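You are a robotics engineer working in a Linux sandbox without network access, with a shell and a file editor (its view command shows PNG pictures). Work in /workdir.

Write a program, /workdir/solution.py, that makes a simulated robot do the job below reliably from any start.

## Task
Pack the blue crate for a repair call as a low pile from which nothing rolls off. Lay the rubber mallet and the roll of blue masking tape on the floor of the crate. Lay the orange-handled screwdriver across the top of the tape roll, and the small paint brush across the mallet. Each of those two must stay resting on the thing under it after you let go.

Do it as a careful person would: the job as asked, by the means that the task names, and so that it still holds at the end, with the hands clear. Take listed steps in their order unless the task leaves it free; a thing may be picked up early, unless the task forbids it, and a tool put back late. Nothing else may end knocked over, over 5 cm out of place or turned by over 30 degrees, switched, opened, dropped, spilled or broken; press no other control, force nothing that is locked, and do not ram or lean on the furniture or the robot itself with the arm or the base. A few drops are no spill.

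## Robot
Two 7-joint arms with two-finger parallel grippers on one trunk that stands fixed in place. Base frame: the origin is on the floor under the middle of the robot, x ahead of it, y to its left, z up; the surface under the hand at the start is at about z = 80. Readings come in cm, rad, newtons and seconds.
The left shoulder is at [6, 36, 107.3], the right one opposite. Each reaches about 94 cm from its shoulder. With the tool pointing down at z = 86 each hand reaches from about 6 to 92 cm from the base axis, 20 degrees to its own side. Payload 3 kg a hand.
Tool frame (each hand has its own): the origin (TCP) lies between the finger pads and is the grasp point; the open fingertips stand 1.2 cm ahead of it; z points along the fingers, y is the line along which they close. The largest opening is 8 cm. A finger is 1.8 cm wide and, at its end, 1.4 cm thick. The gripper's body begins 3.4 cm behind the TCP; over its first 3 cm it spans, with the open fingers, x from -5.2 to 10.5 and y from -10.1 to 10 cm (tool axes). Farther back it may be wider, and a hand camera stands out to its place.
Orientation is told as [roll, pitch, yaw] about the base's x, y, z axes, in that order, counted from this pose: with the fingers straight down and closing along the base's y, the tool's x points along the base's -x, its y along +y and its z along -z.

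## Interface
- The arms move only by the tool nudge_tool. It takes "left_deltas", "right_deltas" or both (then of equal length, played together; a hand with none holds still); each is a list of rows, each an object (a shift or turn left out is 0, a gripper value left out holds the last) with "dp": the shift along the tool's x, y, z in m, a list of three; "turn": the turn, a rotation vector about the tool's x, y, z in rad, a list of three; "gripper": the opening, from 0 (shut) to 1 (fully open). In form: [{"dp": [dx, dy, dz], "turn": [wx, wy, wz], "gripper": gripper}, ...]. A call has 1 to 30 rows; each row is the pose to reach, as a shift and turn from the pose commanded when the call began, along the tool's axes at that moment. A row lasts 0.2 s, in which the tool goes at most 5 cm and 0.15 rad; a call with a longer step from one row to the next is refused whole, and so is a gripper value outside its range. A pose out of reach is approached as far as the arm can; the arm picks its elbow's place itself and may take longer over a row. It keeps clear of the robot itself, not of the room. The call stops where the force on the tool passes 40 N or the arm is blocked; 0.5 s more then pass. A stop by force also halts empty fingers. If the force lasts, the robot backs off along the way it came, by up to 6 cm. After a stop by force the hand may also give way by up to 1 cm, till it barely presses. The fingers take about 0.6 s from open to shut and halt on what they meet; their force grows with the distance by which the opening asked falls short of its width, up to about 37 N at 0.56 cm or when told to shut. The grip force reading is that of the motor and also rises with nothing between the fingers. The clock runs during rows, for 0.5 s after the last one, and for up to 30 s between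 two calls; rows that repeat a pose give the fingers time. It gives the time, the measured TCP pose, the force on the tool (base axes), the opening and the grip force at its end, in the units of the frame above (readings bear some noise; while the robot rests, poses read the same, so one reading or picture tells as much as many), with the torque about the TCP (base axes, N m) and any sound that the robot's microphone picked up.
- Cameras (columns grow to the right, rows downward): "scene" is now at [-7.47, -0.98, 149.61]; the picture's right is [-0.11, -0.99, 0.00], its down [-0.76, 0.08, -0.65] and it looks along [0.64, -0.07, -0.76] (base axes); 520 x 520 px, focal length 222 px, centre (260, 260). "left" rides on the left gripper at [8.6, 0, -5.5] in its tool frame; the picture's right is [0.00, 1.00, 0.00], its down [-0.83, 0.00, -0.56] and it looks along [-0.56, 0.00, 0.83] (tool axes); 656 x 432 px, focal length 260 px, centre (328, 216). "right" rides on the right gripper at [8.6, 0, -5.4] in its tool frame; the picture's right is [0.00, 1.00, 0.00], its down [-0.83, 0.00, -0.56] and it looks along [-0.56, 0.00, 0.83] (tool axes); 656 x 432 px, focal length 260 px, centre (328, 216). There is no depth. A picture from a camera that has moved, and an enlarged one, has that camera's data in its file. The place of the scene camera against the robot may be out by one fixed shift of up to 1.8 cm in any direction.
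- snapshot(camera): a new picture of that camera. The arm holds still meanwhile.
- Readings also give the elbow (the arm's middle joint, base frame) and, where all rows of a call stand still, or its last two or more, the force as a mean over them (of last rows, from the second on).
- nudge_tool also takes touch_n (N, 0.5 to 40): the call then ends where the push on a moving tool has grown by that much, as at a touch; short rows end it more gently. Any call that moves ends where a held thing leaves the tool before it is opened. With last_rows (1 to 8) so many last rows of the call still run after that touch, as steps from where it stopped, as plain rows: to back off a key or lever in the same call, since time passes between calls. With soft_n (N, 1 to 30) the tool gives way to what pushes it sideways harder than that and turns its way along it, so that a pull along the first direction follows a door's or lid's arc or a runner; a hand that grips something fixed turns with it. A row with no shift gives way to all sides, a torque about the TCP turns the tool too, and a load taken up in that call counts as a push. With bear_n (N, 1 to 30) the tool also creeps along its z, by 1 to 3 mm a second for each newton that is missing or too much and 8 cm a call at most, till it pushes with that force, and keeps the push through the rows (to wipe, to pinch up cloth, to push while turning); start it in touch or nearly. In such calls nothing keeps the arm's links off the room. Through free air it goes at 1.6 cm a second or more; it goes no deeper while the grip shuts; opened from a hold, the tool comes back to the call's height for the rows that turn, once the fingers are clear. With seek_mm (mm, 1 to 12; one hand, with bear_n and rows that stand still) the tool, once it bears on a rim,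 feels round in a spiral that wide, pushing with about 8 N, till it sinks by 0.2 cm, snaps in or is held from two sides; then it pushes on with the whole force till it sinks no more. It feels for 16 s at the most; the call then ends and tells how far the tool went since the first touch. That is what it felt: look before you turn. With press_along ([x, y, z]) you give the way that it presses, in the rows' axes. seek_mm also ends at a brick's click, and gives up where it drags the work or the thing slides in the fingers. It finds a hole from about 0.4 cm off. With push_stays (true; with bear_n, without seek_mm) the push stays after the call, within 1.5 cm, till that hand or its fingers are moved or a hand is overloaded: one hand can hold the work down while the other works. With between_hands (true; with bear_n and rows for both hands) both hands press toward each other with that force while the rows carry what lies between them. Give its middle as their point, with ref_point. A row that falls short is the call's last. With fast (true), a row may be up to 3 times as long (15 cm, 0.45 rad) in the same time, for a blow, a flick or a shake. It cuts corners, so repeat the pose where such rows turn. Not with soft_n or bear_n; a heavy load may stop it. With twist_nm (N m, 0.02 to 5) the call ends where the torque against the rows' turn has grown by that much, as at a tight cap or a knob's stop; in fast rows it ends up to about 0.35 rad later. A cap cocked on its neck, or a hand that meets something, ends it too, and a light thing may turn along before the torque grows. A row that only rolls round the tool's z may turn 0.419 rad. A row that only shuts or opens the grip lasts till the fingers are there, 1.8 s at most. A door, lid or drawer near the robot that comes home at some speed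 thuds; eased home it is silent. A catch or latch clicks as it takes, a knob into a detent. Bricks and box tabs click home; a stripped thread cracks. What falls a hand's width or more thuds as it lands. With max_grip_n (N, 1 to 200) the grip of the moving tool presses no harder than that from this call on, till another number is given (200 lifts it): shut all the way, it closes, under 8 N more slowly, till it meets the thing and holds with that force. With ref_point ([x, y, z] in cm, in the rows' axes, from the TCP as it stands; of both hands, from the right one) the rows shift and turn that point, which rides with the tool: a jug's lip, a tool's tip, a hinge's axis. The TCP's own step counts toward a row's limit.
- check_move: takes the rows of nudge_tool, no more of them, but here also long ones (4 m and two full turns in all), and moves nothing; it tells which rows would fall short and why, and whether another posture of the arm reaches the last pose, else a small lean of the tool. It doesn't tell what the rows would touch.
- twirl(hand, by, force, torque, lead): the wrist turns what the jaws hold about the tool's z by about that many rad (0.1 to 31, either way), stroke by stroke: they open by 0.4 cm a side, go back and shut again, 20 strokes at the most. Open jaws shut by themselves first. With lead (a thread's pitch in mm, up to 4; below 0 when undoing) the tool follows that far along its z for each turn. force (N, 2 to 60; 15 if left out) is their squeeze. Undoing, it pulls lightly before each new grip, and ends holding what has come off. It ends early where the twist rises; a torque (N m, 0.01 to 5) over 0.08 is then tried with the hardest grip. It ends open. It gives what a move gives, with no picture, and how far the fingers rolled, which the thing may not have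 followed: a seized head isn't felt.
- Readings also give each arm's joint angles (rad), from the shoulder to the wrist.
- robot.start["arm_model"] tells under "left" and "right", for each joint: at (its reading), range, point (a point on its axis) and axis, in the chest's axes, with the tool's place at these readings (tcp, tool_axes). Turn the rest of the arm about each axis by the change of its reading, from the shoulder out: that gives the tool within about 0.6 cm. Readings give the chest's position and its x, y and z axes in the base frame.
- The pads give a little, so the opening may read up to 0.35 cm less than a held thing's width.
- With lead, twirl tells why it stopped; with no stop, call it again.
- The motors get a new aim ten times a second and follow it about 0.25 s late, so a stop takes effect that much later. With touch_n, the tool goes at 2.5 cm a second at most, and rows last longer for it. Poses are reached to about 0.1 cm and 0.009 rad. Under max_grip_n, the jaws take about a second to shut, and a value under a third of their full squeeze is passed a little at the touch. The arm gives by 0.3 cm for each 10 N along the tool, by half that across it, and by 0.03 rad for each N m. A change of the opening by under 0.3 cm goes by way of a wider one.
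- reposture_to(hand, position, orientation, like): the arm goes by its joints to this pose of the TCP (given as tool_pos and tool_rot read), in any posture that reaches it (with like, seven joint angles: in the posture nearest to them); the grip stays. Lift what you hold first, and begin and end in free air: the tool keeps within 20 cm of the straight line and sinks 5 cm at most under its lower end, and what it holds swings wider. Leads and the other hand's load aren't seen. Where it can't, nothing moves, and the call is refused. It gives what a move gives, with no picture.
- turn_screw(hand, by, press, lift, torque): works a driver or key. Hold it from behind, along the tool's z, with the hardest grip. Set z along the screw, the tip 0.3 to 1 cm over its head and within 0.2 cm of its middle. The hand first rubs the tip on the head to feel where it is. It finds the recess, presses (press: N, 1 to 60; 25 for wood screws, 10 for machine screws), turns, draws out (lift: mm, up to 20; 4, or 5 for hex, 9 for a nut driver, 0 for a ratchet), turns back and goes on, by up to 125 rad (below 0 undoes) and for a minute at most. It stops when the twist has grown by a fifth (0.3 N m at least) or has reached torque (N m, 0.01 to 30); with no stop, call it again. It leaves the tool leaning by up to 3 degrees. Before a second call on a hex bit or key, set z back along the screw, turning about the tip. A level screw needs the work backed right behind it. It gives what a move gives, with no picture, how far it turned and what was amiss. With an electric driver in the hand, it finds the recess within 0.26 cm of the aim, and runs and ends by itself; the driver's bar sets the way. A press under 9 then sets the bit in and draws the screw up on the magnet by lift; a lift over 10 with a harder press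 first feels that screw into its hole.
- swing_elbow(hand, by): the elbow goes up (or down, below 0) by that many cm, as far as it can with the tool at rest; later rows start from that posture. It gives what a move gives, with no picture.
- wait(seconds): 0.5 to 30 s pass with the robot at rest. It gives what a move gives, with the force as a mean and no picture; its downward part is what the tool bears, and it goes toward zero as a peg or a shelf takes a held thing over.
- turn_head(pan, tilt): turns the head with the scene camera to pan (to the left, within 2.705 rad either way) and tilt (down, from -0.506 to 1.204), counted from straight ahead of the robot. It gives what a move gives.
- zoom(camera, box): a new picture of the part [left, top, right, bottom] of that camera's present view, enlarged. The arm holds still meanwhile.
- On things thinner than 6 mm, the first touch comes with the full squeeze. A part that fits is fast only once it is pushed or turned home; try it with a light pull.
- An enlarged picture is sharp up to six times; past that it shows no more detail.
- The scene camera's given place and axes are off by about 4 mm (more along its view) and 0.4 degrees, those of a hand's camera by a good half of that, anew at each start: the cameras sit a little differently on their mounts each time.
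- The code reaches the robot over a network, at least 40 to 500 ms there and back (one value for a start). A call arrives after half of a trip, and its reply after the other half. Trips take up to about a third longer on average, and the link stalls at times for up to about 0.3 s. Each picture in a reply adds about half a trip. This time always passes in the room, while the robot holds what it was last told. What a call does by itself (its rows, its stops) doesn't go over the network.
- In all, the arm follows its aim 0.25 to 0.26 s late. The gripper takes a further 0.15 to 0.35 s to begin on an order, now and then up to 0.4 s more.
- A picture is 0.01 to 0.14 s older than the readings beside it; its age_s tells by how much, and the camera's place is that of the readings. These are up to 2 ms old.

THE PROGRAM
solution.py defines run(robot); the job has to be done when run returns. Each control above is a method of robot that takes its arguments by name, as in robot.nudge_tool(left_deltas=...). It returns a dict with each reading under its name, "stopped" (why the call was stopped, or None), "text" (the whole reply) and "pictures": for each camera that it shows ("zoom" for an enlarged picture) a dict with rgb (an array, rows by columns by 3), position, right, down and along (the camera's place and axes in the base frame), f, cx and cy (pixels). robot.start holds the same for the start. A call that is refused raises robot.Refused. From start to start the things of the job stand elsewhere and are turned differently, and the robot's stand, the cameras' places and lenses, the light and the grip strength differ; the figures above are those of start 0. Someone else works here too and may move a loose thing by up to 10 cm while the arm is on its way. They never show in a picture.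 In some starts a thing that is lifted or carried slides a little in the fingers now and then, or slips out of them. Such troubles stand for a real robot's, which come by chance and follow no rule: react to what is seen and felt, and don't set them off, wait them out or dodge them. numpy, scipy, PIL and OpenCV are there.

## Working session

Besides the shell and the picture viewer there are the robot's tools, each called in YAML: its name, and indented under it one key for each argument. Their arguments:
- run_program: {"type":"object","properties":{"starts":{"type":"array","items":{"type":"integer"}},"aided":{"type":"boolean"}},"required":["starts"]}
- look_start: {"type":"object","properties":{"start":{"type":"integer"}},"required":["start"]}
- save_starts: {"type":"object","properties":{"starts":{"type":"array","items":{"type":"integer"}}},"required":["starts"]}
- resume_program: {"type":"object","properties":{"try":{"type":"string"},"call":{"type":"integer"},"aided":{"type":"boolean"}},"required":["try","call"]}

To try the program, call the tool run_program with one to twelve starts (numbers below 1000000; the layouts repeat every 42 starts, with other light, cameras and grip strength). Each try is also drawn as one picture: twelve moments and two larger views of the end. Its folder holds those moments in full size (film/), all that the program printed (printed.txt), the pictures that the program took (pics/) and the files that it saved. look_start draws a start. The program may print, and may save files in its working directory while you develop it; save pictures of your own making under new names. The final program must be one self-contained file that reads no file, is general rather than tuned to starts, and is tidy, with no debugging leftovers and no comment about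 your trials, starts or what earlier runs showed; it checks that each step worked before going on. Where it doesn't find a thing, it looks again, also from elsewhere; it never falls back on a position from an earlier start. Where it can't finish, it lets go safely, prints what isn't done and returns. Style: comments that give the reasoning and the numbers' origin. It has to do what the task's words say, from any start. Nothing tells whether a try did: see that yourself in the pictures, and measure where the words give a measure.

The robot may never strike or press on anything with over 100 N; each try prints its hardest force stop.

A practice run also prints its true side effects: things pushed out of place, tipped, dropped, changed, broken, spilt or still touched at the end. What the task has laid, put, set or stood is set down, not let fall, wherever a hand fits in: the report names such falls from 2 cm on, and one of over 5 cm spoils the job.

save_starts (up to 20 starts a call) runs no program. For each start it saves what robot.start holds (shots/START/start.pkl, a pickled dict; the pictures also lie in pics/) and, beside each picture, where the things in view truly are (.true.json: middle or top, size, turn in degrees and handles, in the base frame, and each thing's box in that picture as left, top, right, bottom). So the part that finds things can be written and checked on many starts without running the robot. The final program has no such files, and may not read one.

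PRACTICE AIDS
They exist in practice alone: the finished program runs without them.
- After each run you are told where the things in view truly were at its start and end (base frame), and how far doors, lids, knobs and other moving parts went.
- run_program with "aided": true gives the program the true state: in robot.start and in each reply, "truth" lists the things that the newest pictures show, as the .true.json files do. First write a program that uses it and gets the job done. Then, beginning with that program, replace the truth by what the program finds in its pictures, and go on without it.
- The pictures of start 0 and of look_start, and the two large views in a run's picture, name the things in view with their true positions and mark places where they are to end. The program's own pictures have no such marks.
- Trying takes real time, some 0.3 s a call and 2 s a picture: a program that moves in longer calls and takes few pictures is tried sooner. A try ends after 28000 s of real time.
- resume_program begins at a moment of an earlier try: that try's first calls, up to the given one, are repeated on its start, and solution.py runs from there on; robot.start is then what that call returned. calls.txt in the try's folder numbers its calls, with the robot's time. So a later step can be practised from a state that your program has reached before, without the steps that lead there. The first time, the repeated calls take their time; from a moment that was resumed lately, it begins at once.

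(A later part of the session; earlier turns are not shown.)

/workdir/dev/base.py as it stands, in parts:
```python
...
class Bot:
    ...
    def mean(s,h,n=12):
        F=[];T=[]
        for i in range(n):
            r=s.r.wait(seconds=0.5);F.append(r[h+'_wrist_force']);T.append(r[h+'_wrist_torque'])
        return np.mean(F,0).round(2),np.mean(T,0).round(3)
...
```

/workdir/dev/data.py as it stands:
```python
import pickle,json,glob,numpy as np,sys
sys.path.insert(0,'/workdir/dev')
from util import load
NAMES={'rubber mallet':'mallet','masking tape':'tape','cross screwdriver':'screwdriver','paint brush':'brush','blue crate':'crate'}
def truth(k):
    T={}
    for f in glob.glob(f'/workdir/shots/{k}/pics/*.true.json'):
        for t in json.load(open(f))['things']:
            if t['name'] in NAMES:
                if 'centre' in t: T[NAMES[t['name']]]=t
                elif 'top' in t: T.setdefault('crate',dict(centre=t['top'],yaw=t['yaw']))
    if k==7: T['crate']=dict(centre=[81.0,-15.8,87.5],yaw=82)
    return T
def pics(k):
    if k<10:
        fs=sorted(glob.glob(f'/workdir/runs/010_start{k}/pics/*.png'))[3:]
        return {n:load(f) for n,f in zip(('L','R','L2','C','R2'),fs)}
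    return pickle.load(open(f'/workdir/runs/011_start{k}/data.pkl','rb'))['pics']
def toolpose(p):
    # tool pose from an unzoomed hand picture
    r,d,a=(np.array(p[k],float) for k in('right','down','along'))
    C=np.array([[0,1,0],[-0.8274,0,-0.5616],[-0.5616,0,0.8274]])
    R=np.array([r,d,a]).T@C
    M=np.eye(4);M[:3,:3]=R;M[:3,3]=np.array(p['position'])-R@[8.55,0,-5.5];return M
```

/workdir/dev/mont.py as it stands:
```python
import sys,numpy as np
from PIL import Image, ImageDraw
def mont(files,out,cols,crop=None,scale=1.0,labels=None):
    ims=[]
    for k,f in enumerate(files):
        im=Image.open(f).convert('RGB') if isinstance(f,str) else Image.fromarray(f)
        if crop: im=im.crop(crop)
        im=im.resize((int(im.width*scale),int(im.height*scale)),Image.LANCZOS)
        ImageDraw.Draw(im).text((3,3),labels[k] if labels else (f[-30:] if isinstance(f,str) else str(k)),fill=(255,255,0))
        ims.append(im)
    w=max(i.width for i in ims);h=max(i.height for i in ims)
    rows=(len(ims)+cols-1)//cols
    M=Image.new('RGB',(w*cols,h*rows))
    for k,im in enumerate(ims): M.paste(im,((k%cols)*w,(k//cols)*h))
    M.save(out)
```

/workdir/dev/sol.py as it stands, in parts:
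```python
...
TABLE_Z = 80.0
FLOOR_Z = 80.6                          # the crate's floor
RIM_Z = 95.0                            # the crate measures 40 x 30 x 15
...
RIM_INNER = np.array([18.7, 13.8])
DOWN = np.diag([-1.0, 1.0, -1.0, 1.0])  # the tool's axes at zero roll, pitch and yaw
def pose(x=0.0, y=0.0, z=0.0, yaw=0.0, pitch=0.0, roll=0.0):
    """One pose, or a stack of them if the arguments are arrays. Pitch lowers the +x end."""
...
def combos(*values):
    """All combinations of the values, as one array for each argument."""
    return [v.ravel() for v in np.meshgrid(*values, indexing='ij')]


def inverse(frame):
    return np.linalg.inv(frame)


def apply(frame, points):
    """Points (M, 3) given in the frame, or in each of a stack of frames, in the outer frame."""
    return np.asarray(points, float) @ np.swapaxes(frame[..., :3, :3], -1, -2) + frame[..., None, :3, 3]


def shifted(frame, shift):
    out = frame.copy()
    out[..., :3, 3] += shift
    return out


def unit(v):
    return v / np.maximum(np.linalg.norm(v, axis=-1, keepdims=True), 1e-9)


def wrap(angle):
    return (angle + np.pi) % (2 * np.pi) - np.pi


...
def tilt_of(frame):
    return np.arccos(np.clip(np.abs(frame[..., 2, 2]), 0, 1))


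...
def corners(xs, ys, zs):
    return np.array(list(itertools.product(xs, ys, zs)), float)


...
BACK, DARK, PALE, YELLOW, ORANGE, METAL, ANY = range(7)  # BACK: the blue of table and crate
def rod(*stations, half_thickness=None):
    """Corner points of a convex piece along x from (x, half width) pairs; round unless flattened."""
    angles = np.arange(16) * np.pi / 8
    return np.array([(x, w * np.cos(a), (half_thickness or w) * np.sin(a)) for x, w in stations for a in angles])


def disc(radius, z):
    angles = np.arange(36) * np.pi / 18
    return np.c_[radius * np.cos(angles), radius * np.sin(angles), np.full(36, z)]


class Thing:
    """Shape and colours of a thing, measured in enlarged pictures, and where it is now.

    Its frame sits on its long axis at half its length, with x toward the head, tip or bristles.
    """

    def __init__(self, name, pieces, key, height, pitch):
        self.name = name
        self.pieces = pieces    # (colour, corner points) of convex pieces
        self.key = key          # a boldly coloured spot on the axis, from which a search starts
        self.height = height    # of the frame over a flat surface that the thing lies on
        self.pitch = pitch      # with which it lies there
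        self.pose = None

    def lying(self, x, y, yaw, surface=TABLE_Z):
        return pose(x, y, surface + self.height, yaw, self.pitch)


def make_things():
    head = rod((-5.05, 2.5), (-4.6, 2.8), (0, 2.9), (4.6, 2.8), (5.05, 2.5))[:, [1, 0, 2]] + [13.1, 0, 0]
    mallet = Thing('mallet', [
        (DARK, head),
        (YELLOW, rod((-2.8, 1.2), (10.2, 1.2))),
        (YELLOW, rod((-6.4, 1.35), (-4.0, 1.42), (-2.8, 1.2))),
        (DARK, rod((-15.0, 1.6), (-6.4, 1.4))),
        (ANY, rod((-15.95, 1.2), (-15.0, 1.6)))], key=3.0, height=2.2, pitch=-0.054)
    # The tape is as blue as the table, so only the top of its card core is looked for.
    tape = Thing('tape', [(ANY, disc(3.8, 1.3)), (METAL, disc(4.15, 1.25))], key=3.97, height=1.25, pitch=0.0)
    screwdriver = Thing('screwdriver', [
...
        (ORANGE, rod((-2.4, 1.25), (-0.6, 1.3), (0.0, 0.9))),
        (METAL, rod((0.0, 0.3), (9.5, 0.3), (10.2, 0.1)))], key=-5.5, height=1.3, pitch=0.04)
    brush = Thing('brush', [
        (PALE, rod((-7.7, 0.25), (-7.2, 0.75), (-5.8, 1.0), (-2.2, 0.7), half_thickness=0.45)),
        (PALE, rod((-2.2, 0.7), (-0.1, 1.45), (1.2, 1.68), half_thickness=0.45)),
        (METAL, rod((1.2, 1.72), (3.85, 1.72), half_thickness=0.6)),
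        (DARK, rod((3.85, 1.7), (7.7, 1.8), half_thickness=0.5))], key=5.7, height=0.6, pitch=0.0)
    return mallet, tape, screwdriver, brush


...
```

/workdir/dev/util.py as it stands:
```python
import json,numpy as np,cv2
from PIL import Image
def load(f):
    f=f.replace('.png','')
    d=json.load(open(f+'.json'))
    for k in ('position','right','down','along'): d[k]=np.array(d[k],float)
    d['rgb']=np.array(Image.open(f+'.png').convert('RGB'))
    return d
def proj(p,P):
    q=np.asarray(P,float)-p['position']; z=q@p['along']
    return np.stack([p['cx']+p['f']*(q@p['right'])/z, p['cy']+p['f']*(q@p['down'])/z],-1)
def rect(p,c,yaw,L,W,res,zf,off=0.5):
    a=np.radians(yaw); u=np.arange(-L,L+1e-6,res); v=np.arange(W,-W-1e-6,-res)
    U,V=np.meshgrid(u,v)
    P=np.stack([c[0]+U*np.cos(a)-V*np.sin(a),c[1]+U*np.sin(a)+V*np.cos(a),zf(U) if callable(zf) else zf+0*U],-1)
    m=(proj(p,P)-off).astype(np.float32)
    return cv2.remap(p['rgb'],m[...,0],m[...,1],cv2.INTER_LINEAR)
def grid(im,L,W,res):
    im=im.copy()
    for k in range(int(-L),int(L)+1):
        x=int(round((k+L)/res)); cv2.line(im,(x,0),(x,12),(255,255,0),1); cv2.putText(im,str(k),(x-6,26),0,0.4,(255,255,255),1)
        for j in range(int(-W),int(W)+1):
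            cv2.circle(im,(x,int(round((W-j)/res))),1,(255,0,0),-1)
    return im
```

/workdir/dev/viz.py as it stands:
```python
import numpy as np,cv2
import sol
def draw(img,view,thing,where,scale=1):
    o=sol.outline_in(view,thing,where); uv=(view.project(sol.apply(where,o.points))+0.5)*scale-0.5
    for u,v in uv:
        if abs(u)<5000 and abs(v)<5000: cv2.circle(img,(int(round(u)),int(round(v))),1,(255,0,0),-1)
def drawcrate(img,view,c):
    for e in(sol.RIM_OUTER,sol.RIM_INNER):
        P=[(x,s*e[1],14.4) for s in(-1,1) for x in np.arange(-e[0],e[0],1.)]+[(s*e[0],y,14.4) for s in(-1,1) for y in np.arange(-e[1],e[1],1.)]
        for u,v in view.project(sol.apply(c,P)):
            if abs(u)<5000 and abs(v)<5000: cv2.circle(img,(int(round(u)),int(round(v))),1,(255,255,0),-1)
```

```bash
cd /workdir; python3 - <<'EOF'
s=open('dev/p1_geom.py').read()
a=s.index("class Thing:")
s=s[:a]+'''class Thing:
    """A thing of the job: its shape and colours, measured in enlarged pictures, and where it is.

    Its frame sits on its long axis at half its length, with x toward the head, tip or bristles.
    """
    name = ''
    pieces = ()        # (colour, corner points) of convex pieces
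    key = 0.0          # x of a boldly coloured spot on the axis, from which a search starts
    height = 0.0       # of the frame over a flat surface that the thing lies on
    pitch = 0.0        # with which it lies there
    bars = ()          # its plan as round-ended bars: (one end, other end, radius, top)
    bulky = 0          # so many of the first bars are in the way even of the hand that holds it
    holds = ()         # (x, y, z, yaw of the hand, width, cost); no cost: fit for dragging only
    rolls = (0.0,)     # sideways leans of the hand with which it can be held
    same = pose()[None]  # turns that leave it as it is

    def __init__(self):
        self.pose = None
        self.support = None  # the thing that it is to rest on
        centres = [np.linspace(a, b, int(np.hypot(*np.subtract(a, b)) / 1.5) + 2) for a, b, _, _ in self.bars]
        self.balls = np.pad(np.concatenate(centres), ((0, 0), (0, 1)))
        self.radii = np.concatenate([np.full(len(c), bar[2]) for c, bar in zip(centres, self.bars)])

    def lying(self, x, y, yaw, surface=TABLE_Z):
        return pose(x, y, surface + self.height, yaw, self.pitch)


class Mallet(Thing):
    name = 'mallet'
    pieces = ((DARK, rod((-5.05, 2.5), (-4.6, 2.8), (0, 2.9), (4.6, 2.8), (5.05, 2.5))[:, [1, 0, 2]] + [13.1, 0, 0]),
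              (YELLOW, rod((-2.8, 1.2), (10.2, 1.2))),
              (YELLOW, rod((-6.4, 1.35), (-4.0, 1.42), (-2.8, 1.2))),
              (DARK, rod((-15.0, 1.6), (-6.4, 1.4))),
              (ANY, rod((-15.95, 1.2), (-15.0, 1.6))))
    key, height, pitch = 3.0, 2.2, -0.054
    bars = (((11.7, -3.8), (11.7, 3.8), 1.5, 2.6), ((14.5, -3.8), (14.5, 3.8), 1.5, 2.6), ((-14.5, 0), (10, 0), 1.5, 1.3))
    bulky = 2
    # Its weight acts at x = 8.6, so it is held by the shaft next to the head, best with the camera
    # over the handle. Beside a wall it can still be dragged by the head.
    holds = ((7.5, 0, 0.3, 0, 2.4, 0.0), (6.2, 0, 0.3, 0, 2.4, 0.7), (7.5, 0, 0.3, np.pi, 2.4, 1.5), (6.2, 0, 0.3, np.pi, 2.4, 2.0),
             *((13.1, y, 0.5, yaw, 5.7, None) for y in (-3.2, 3.2) for yaw in (-np.pi / 2, np.pi / 2)))
    rolls = (-0.24, -0.12, 0.0, 0.12, 0.24)


class Tape(Thing):
    name = 'tape'
    # The tape is as blue as the table, so only the top of its card core is looked for.
    pieces = ((ANY, disc(3.8, 1.3)), (METAL, disc(4.15, 1.25)))
    key, height = 3.97, 1.25
    bars = (((0, 0), (0, 0), 5.6, 1.25),)
    holds = ((0, 4.7, 0.3, 0, 1.8, 0.0), (0, 4.7, 0.3, np.pi, 1.8, 0.0))  # too wide to span: pinched by its wall
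    same = pose(yaw=np.arange(24) * np.pi / 12)


class Screwdriver(Thing):
    name = 'screwdriver'
    pieces = ((ORANGE, rod((-10.2, 0.6), (-9.7, 1.3), (-8.6, 1.65))),
              (DARK, rod((-8.6, 1.65), (-6.0, 1.7), (-2.4, 1.25))),
              (ORANGE, rod((-2.4, 1.25), (-0.6, 1.3), (0.0, 0.9))),
              (METAL, rod((0.0, 0.3), (9.5, 0.3), (10.2, 0.1))))
    key, height, pitch = -5.5, 1.3, 0.04
    bars = (((-8.6, 0), (-1.5, 0), 1.7, 1.7), ((0, 0), (10, 0), 0.3, 0.3))
    holds = tuple((x, 0, z, yaw, width, cost) for yaw in (0, np.pi) for x, z, width, cost in (
        (-5.0, 0.2, 3.3, 0.0), (-7.0, 0.2, 3.3, 1.5), (-1.3, 0.3, 2.6, 1.5),
        (1.8, 0.3, 0.6, None), (5.0, 0.4, 0.6, None), (8.0, 0.5, 0.6, None)))
    same = pose(roll=np.linspace(-0.24, 0.24, 7))


class Brush(Thing):
    name = 'brush'
    pieces = ((PALE, rod((-7.7, 0.25), (-7.2, 0.75), (-5.8, 1.0), (-2.2, 0.7), half_thickness=0.45)),
              (PALE, rod((-2.2, 0.7), (-0.1, 1.45), (1.2, 1.68), half_thickness=0.45)),
              (METAL, rod((1.2, 1.72), (3.85, 1.72), half_thickness=0.6)),
              (DARK, rod((3.85, 1.7), (7.7, 1.8), half_thickness=0.5)))
    key, height = 5.7, 0.6
    bars = (((-6.7, 0), (0, 0), 1.0, 0.6), ((1.0, 0), (6.3, 0), 1.85, 0.6))
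    holds = tuple((x, 0, 0.85, yaw, width, cost) for yaw in (0, np.pi)
                  for x, width, cost in ((2.5, 3.5, 0.0), (-5.2, 2.0, 3.0)))


'''
open('dev/p1_geom.py','w').write(s)
EOF
cat > dev/p3_plan.py <<'EOF'
# ------------------------------------------------------------------------------------ planning

HOVER_Z = 99.5      # TCP height at which a held thing is clear of the rim
IMPOSSIBLE = 1000.0  # cost of what cannot be done; an easy move costs about 0 to 3
LONGEST_SPAN = 71.3  # shoulder to wrist; the stretched arm measures 71.9
LEAST_BEND = 0.17    # forearm to tool; with less the wrist nears its singular, straight pose
TWIST_RANGE = (-3.648, 2.077)  # of the last joint

# The hand as balls (x, y, z, radius) in the tool's frame: body, side box, camera, last link, knob.
HAND = np.array([(x, y, z, 0) for x, z in ((-2.1, -3.5), (2.1, -3.5), (-2.6, -9), (2.6, -9)) for y in np.linspace(-9.8, 9.8, 7)]
                + [(x, y, -6, 0) for x in (-2.6, 2.6) for y in (-10.1, 10.1)]
                + [(x, y, z, 0) for x, z in ((-5.2, -4.9), (-5.2, -8.8), (8.7, -5.3), (10.6, -6.4), (9.5, -8.5)) for y in (-1.6, 1.6)]
                + [(6, 0, -8, 1.5), (0, 0, -14, 4.7), (0, 0, -20.7, 5.2), (0, -7.5, -13, 2), (0, 7.5, -13, 2)])


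def finger_points(opening):
    """Corners of the fingers in the tool's frame, for each opening; the first eight are the tips."""
    fixed = np.r_[corners((-0.9, 0.9), (0, 1.4), (1.2,)), corners((-1.0, 1.0), (2.0,), (-1.0,))]
    points = np.r_[fixed[:4], fixed[:4] * [1, -1, 1], fixed[4:], fixed[4:] * [1, -1, 1]]
    sides = np.repeat([1, -1, 1, -1], [4, 4, 2, 2])[:, None] * [0, 0.5, 0]
    return points + np.asarray(opening)[..., None, None] * sides


def posture(side, tools):
    """The arm (side: 1 left, -1 right) at these tool poses, elbow up, from its link lengths.

    Returns shoulder-to-wrist span, the wrist's bend and twist, and balls that cover the forearm.
    """
    shoulder = np.array([6.0, 36.0 * side, 107.3])
    across, along = tools[..., :3, 0], tools[..., :3, 2]
    flange = tools[..., :3, 3] - 20.7 * along
    forearm = unit(flange - shoulder)
    for _ in range(5):  # the wrist sits 8.8 cm beside the tool's axis, toward the forearm
        inward = unit(np.sum(forearm * along, -1, keepdims=True) * along - forearm)
        wrist = flange + 8.8 * inward
        span = np.linalg.norm(wrist - shoulder, axis=-1, keepdims=True)
        line = (wrist - shoulder) / span
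        up = unit([0, 0, 1] - line[..., 2:] * line)
        drop = np.arccos(np.clip((span ** 2 + 39.28 ** 2 - 32.66 ** 2) / (2 * 39.28 * span), -1, 1)) + 0.211
        forearm = np.cos(drop) * line - np.sin(drop) * up
    bend = np.arcsin(np.clip(-np.sum(along * (np.sin(drop) * line + np.cos(drop) * up), -1), -1, 1))
    twist = side * np.arctan2(np.sum(np.cross(across, inward) * along, -1), np.sum(across * inward, -1))
    middle = np.mean(TWIST_RANGE)
    inner = side * np.cross(inward, along)  # the wrist's housing stands out to this side
    balls = np.stack([wrist - back * forearm + out * inner for back, out in ((0, 0), (0, 8), (9, 8), (18, 4), (28, 0))], -2)
    return span[..., 0], bend, middle + wrap(twist - middle), balls, np.array([5.5, 5.3, 4.0, 5.5, 6.5])


def strain(value, least, easy):
    """A cost that is 0 from `easy` on, 1 at `least` and impossible beyond."""
    x = np.maximum(0, (easy - value) / (easy - least))
    return np.where(x > 1, IMPOSSIBLE * x, x * x)


def prism_distance(level, above):
    """Distance to an upright prism from the level distance to its outline and the height over its top."""
    return np.hypot(np.maximum(level, 0), np.maximum(above, 0)) + np.minimum(np.maximum(level, above), 0)


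def bar_distance(points, bar):
    a, b, radius, _ = bar
    dx, dy = points[..., 0] - a[0], points[..., 1] - a[1]
    ux, uy = b[:2] - a[:2]
    t = np.clip((dx * ux + dy * uy) / (ux * ux + uy * uy + 1e-9), 0, 1)
    return np.hypot(dx - t * ux, dy - t * uy) - radius


def bars_at(bars, where):
    """A thing's bars in the base frame."""
    out = []
    for a, b, radius, top in bars:
        a, b = apply(where, [(*a, 0), (*b, 0)])
        out.append((a, b, radius, max(a[2], b[2]) + top))
    return out


def hover_over(tools):
    out = tools.copy()
    out[..., 2, 3] = np.maximum(out[..., 2, 3], HOVER_Z)
    return out


def cheapest(costs, *arrays):
    """Along the second axis: the least cost and what belongs to it in each array."""
    at = np.arange(len(costs)), costs.argmin(1)
    return [a[at] for a in (costs, *arrays)]


class Grasps:
    """The ways to hold a thing: the tool's pose in its frame, the width gripped, and a cost."""

    def __init__(self, thing):
        hold, pitch, roll = combos(np.arange(len(thing.holds)), np.linspace(-0.84, 0.84, 15), thing.rolls)
        x, y, z, yaw, self.width, cost = np.array(thing.holds, float)[hold].T
        # Most things lie a little aslant; taking that out lets a plain grasp be upright.
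        self.tool = pose(x, y, z, pitch=-thing.pitch) @ pose(yaw=yaw, pitch=pitch, roll=roll) @ DOWN
        self.firm = ~np.isnan(cost)
        self.cost = np.where(self.firm, cost, 2.0) + 3 * pitch ** 2 + 12 * roll ** 2


class Room:
    """What is known of table, pile, crate and things, and what it costs to work among them."""

    def __init__(self):
        self.things = self.mallet, self.tape, self.screwdriver, self.brush = Mallet(), Tape(), Screwdriver(), Brush()
        self.screwdriver.support, self.brush.support = self.tape, self.mallet
        self.grasps = {thing: Grasps(thing) for thing in self.things}
        self.crate = None
        self.near = self.right = self.left = self.pile_front = self.pile_end = None

    def in_crate(self, points):
        return (np.abs(apply(inverse(self.crate), points)[..., :2]) < RIM_INNER).all(-1)

    def surface(self, where):
        return np.where(self.in_crate(where[..., None, :3, 3])[..., 0], FLOOR_Z, TABLE_Z)

    def wall_distance(self, points, inside):
        """Distance to the crate for points (N, M, 3) that belong inside or outside it (N)."""
        uv = np.abs(apply(inverse(self.crate), points)[..., :2])
        outer = prism_distance(uv[..., 0] - 20.0, uv[..., 1] - 15.0)
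        level = np.where(inside[..., None], (RIM_INNER - uv).min(-1), outer)
        return prism_distance(level, points[..., 2] - RIM_Z)

    def pile_distance(self, points):
        return prism_distance(self.pile_front - points[..., 0], self.pile_end - points[..., 1])

    def others(self, thing):
        """Bars of all that is in the way of work on this thing: its support is not, but for its bulk."""
        return [bar for other in self.things if other is not thing and other.pose is not None
                for bar in bars_at(other.bars[:other.bulky] if other is thing.support and
                                   self.in_crate(other.pose[None, :3, 3])[0] else other.bars, other.pose)]

    def hand_cost(self, side, tools, opening, bars):
        """Cost of coming straight down to these tool poses: reach, wrist limits and clearance."""
        span, bend, twist, balls, radii = posture(side, tools)
        high_span, high_bend, high_twist = posture(side, hover_over(tools))[:3]
        cost = strain(-np.maximum(span, high_span), -LONGEST_SPAN, -69.0)
        cost += strain(np.minimum(bend, high_bend), LEAST_BEND, 0.45)
        cost += strain(np.minimum(np.minimum(twist, high_twist) - TWIST_RANGE[0], TWIST_RANGE[1] - np.maximum(twist, high_twist)), 0.2, 0.6)
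        some = cost < 3 * IMPOSSIBLE  # the rest is hopeless, and clearance is dear to compute
        tools, opening = tools[some], np.broadcast_to(opening, some.shape)[some]
        points = np.concatenate([balls[some], apply(tools, HAND[:, :3]), apply(tools, finger_points(opening))], -2)
        radii = np.r_[radii, HAND[:, 3], np.zeros(12)]
        free = np.minimum(self.wall_distance(points, self.in_crate(tools[:, :3, 3])), self.pile_distance(points))
        free[:, :-12] = np.minimum(free[:, :-12], points[:, :-12, 2] - self.surface(tools)[:, None])
        for bar in bars:
            free = np.minimum(free, prism_distance(bar_distance(points, bar), points[..., 2] - bar[3]) + 0.3)
        cost[some] += 3 * strain((free - radii).min(-1), 0.7, 2.5)
        return cost

    def free_space(self, thing, poses, bars):
        """Level clearance of the thing at these poses from crate, pile, the bars and the table's edge."""
        points = apply(poses, thing.balls)
        inside = self.in_crate(poses[..., None, :3, 3])[..., 0]
        free = np.minimum(self.wall_distance(points, inside), self.pile_distance(points))
        for bar in bars:
            free = np.minimum(free, bar_distance(points, bar))
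        x, y = points[..., 0], points[..., 1]
        edge = np.minimum(x - self.near, np.minimum(y - self.right, self.left - y))
        return (np.where(inside[..., None], free, np.minimum(free, edge + 1.0)) - thing.radii).min(-1)

    def picks(self, side, thing, where, which):
        """For the chosen grasps and poses of the thing: cost, tool pose and opening of the best pick."""
        grasps = self.grasps[thing]
        width = grasps.width[which, None, None]
        # Beside a wall the open hand may come down off centre; shutting then draws the thing over.
        aside = np.array([0.0, -1.0, 1.0])
        opening = np.where(aside == 0, np.minimum(width + 2.6, 8.0), 8.0)
        tools = (where[..., None, :, :] @ thing.same @ grasps.tool[which, None])[:, :, None] @ pose(y=aside * (3.3 - width / 2))
        opening = np.broadcast_to(opening, tools.shape[:3])
        # A leaning hand is drawn back until its lowest fingertip clears the surface.
        lowest = apply(tools, finger_points(opening)[..., :8, :])[..., 2].min(-1)
        back = np.maximum(0, self.surface(tools) + 0.25 - lowest) / -tools[..., 2, 2]
        tools = shifted(tools, -back[..., None] * tools[..., :3, 2])
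        bars = self.others(thing) + (bars_at(thing.bars[:thing.bulky], where) if where.ndim == 2 else [])
        cost = self.hand_cost(side, tools, opening, bars) + 3 * strain(-back, -0.7, 0.0) + 3 * np.abs(aside) + 2 * tilt_of(tools) ** 2
        return cheapest(*(a.reshape(len(a), -1, *a.shape[3:]) for a in (cost, tools, opening)))

    def places(self, side, thing, goals, goal_costs, held, width):
        """For each hold (tool in the thing's frame): cost, tool pose and goal of the best set-down."""
        tools = goals[:, None] @ thing.same @ held[:, None, None]
        cost = self.hand_cost(side, tools, np.reshape(width + 1.6, (-1, 1, 1)), self.others(thing))
        cost += goal_costs[:, None] + 2 * tilt_of(tools) ** 2
        goals = np.broadcast_to(goals[:, None], tools.shape)
        return cheapest(*(a.reshape(len(a), -1, *a.shape[3:]) for a in (cost, tools, goals)))


def floor_plan(room, mirror):
    """Where mallet and tape go. The mallet lies 21 degrees off the long walls, head near one end, and
    the tape in the corner left free: that keeps about 2 cm round all four things and the hand."""
    u, v = mirror
    yaw = np.arctan2(v * np.sin(0.37), -u * np.cos(0.37))
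    return (room.crate @ room.mallet.lying(-0.4 * u, -4.0 * v, yaw, 0.0),
            room.crate @ room.tape.lying(8.0 * u, 2.5 * v, 0.0, 0.0))


BRUSH_BALANCE = 0.52  # x of the brush's centre of mass; it stays level within about 0.3 cm of this


def brush_goals(mallet):
    """The brush square across the shaft, either way round, and a cost that favours the mallet's middle."""
    x, yaw = combos(np.arange(-1.0, 5.1, 1.0), (-np.pi / 2, np.pi / 2))
    return mallet @ pose(x, 0, 1.2 + 0.55, yaw) @ pose(-BRUSH_BALANCE), 0.08 * x ** 2


def screwdriver_goals(tape):
    """The screwdriver over the tape's middle in any direction. With that middle under x = -3 its handle
    beds in the near side of the ring and its shaft on the far side, tip 4 degrees down."""
    yaw = np.arange(48) * np.pi / 24
    return pose(*tape[:2, 3], FLOOR_Z + 2.5 + 1.15, yaw, 0.07) @ pose(3.0), np.zeros(len(yaw))


def goals_for(room, thing, mallet, tape):
    """Poses in which the thing may end, and their costs, with mallet and tape at these poses."""
    if thing.support is None:
        return (mallet if thing is room.mallet else tape)[None], np.zeros(1)
    mallet_bars, tape_bars = bars_at(room.mallet.bars, mallet), bars_at(room.tape.bars, tape)
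    goals, costs = brush_goals(mallet)
    bars = tape_bars + mallet_bars[:room.mallet.bulky]
    if thing is room.brush and room.in_crate(room.screwdriver.pose[None, :3, 3])[0]:
        bars += bars_at(room.screwdriver.bars, room.screwdriver.pose)
    costs = costs + 4 * strain(room.free_space(room.brush, goals, bars), 0.3, 2.0)
    if thing is room.screwdriver:  # it must leave room for the brush
        brushes = np.argsort(costs)[:4]
        bars = mallet_bars + [bar for k in brushes for bar in bars_at(room.brush.bars, goals[k])]
        goals, costs = screwdriver_goals(tape)
        costs = costs + 4 * strain(room.free_space(thing, goals, bars), 0.3, 2.0)
    keep = costs <= max(costs.min(), IMPOSSIBLE - 1)
    return goals[keep], costs[keep]


EOF
cat dev/p[1-9]_*.py > dev/sol.py; cd dev; cat > t3.py <<'EOF'
from data import *
from sol import *
import time
TB={0:(47,-55.5,38,100,-42),2:(47,-45.5,47.5,100,-31.5),6:(52,-55.5,38,105,-42),11:(47,-50.5,43,100,-36.5),14:(52,-50.5,43,105,-36.5)}
for k,j in((10,6),(12,6),(17,14),(18,14)):TB[k]=TB[j]
def room_of(k):
    T=truth(k); r=Room(); r.near,r.right,r.left,r.pile_front,r.pile_end=TB.get(k,TB[0])
    r.crate=pose(*T['crate']['centre'][:2],FLOOR_Z,np.radians(T['crate']['yaw']))
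    for t in r.things: t.pose=t.lying(*T[t.name]['centre'][:2],np.radians(T[t.name]['yaw']))
    return r
if __name__=='__main__':
  for k in range(20):
    t0=time.time(); r=room_of(k); res=[]
    start={t:t.pose for t in r.things}
    for mirror in itertools.product((-1,1),repeat=2):
        m,tp=floor_plan(r,mirror); line='';tot=0
        for t in r.things: t.pose=start[t]
        for t in r.things:
            G=r.grasps[t]; al=np.arange(len(G.cost)); goals,gc=goals_for(r,t,m,tp); best=(1e9,);bp=bl=bd=1e9
            for side in(1,-1):
                pc,pt,op=r.picks(side,t,t.pose,al); lc,lt,lg=r.places(side,t,goals,gc,G.tool,G.width)
                c=pc+lc+G.cost+np.where(G.firm,0,IMPOSSIBLE); i=c.argmin(); bp=min(bp,(pc+G.cost).min()); bl=min(bl,(lc+G.cost)[G.firm].min())
                if c[i]<best[0]: best=(c[i],side,np.degrees(tilt_of(pt[i])),lg[i],op[i])
            if best[0]<IMPOSSIBLE: line+=f" | {t.name[:3]} {best[0]:.1f} {'LR'[best[1]<0]} {best[2]:.0f}d{'*' if best[4]==8 else ''}"; tot+=best[0]
            else: line+=f" | {t.name[:3]} STAGE pick {min(bp,999):.0f} place {min(bl,999):.0f}"; tot+=12+bl
            t.pose=best[3]
        res.append((tot,mirror,line))
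    res.sort(); print(k,*res[0][1:],[round(float(x[0])) for x in res],round(time.time()-t0,1))
EOF
python3 t3.py
```

```text
0 (1, 1)  | mal 8.4 L 19d* | tap 0.1 L 0d | scr 5.0 R 21d | bru STAGE pick 999 place 1 [26, 26, 30, 30] 2.5
1 (1, 1)  | mal STAGE pick 0 place 0 | tap 2.0 L 0d | scr 0.6 R 14d | bru 1.0 R 7d [16, 16, 16, 16] 2.0
2 (-1, -1)  | mal 2.2 L 7d | tap 0.1 L 0d | scr 0.2 R 5d | bru 0.9 R 0d [3, 5, 5, 6] 2.2
3 (1, 1)  | mal 1.7 L 15d | tap 0.1 L 0d | scr 1.6 R 8d | bru 0.7 R 0d [4, 5, 5, 6] 2.3
4 (-1, -1)  | mal STAGE pick 0 place 0 | tap 2.0 L 0d | scr 2.5 R 9d | bru 0.7 R 0d [17, 19, 19, 28] 1.9
5 (-1, -1)  | mal 3.5 L 25d | tap 0.1 L 0d | scr STAGE pick 999 place 0 | bru 1.1 R 0d [17, 17, 18, 28] 1.9
6 (-1, -1)  | mal 3.2 L 25d | tap 0.1 L 0d | scr STAGE pick 999 place 0 | bru 0.8 R 0d [16, 16, 17, 28] 2.0
7 (-1, -1)  | mal 2.2 R 7d | tap 3.8 R 7d* | scr 1.2 R 8d | bru 0.7 R 0d [8, 8, 9, 11] 1.6
8 (1, 1)  | mal 1.5 R 0d | tap 0.5 L 0d | scr 9.0 R 7d* | bru 1.0 R 0d [12, 14, 19, 23] 1.9
9 (1, -1)  | mal STAGE pick 1 place 0 | tap 0.1 R 0d | scr STAGE pick 2 place 0 | bru 1.2 R 0d [26, 26, 26, 26] 1.5
10 (1, -1)  | mal 2.0 R 10d | tap 3.7 L 21d | scr 10.0 R 5d* | bru 0.9 R 0d [17, 18, 21, 24] 2.0
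11 (-1, -1)  | mal 1.4 L 7d | tap 0.3 L 0d | scr 0.7 R 0d | bru 0.8 R 0d [3, 4, 5, 6] 2.1
12 (-1, -1)  | mal 4.2 L 22d | tap 2.0 L 0d | scr 0.1 R 0d | bru 1.0 R 0d [7, 9, 14, 16] 1.9
13 (-1, -1)  | mal 1.2 L 15d | tap 0.1 L 0d | scr STAGE pick 999 place 0 | bru 0.7 R 0d [14, 15, 15, 16] 2.0
14 (1, 1)  | mal 8.6 L 19d | tap STAGE pick 1 place 0 | scr 14.3 R 28d* | bru 0.7 R 0d [36, 39, 41, 41] 1.6
15 (-1, 1)  | mal 1.1 R 0d | tap 0.6 L 7d | scr 0.5 R 5d | bru 1.2 R 0d [3, 4, 5, 5] 2.4
16 (1, -1)  | mal 5.0 R 0d* | tap 1.1 L 14d | scr 7.1 R 14d | bru 1.0 R 0d [14, 15, 24, 25] 1.9
17 (-1, 1)  | mal STAGE pick 2 place 0 | tap 0.8 L 0d | scr STAGE pick 3 place 0 | bru 1.0 R 0d [27, 27, 30, 34] 1.6
18 (-1, -1)  | mal 1.2 L 15d | tap 3.2 L 28d | scr 3.2 R 21d | bru 0.7 R 0d [8, 10, 10, 17] 2.2
19 (1, 1)  | mal 3.1 L 19d | tap 0.1 L 0d | scr 12.2 R 14d* | bru 0.9 R 0d [16, 17, 21, 28] 2.7
```

```bash
cd /workdir/dev; cat >> viz.py <<'EOF'
def top(room,tools=(),extra=(),S=4):
    im=np.full((130*S//1,90*S,3),255,np.uint8)
    f=lambda p:(int((p[0]-35)*S),int((60-p[1])*S))
    cv2.rectangle(im,f((room.near,room.left)),f((130,room.right)),(200,220,255),-1)
    cv2.rectangle(im,f((room.pile_front,room.left)),f((130,room.pile_end)),(120,120,120),-1)
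    cv2.polylines(im,[np.array([f(p) for p in sol.apply(room.crate,[(20,15,0),(-20,15,0),(-20,-15,0),(20,-15,0)])])],True,(0,0,200),3)
    for t,p,c in [(t,t.pose,(200,100,0)) for t in room.things]+[(t,p,(0,160,0)) for t,p in extra]:
        for a,b,r,_ in sol.bars_at(t.bars,p): cv2.line(im,f(a),f(b),c,max(1,int(2*r*S)))
    for s in(1,-1):
        for R in(80,90): cv2.circle(im,f((6,36*s)),R*S,(180,180,180),1)
    for T in tools:
        for p in sol.apply(T,np.r_[sol.HAND[:,:3],sol.finger_points(4.0)]): cv2.circle(im,f(p),1,(255,0,0),-1)
    return im
EOF
python3 - <<'EOF'
from t3 import *
import viz
from mont import mont
ks=(0,5,6,13,14,19,8,10)
mont([viz.top(room_of(k)) for k in ks],'/tmp/m1.png',4,labels=[str(k) for k in ks])
EOF
```

```text
(no output)
```

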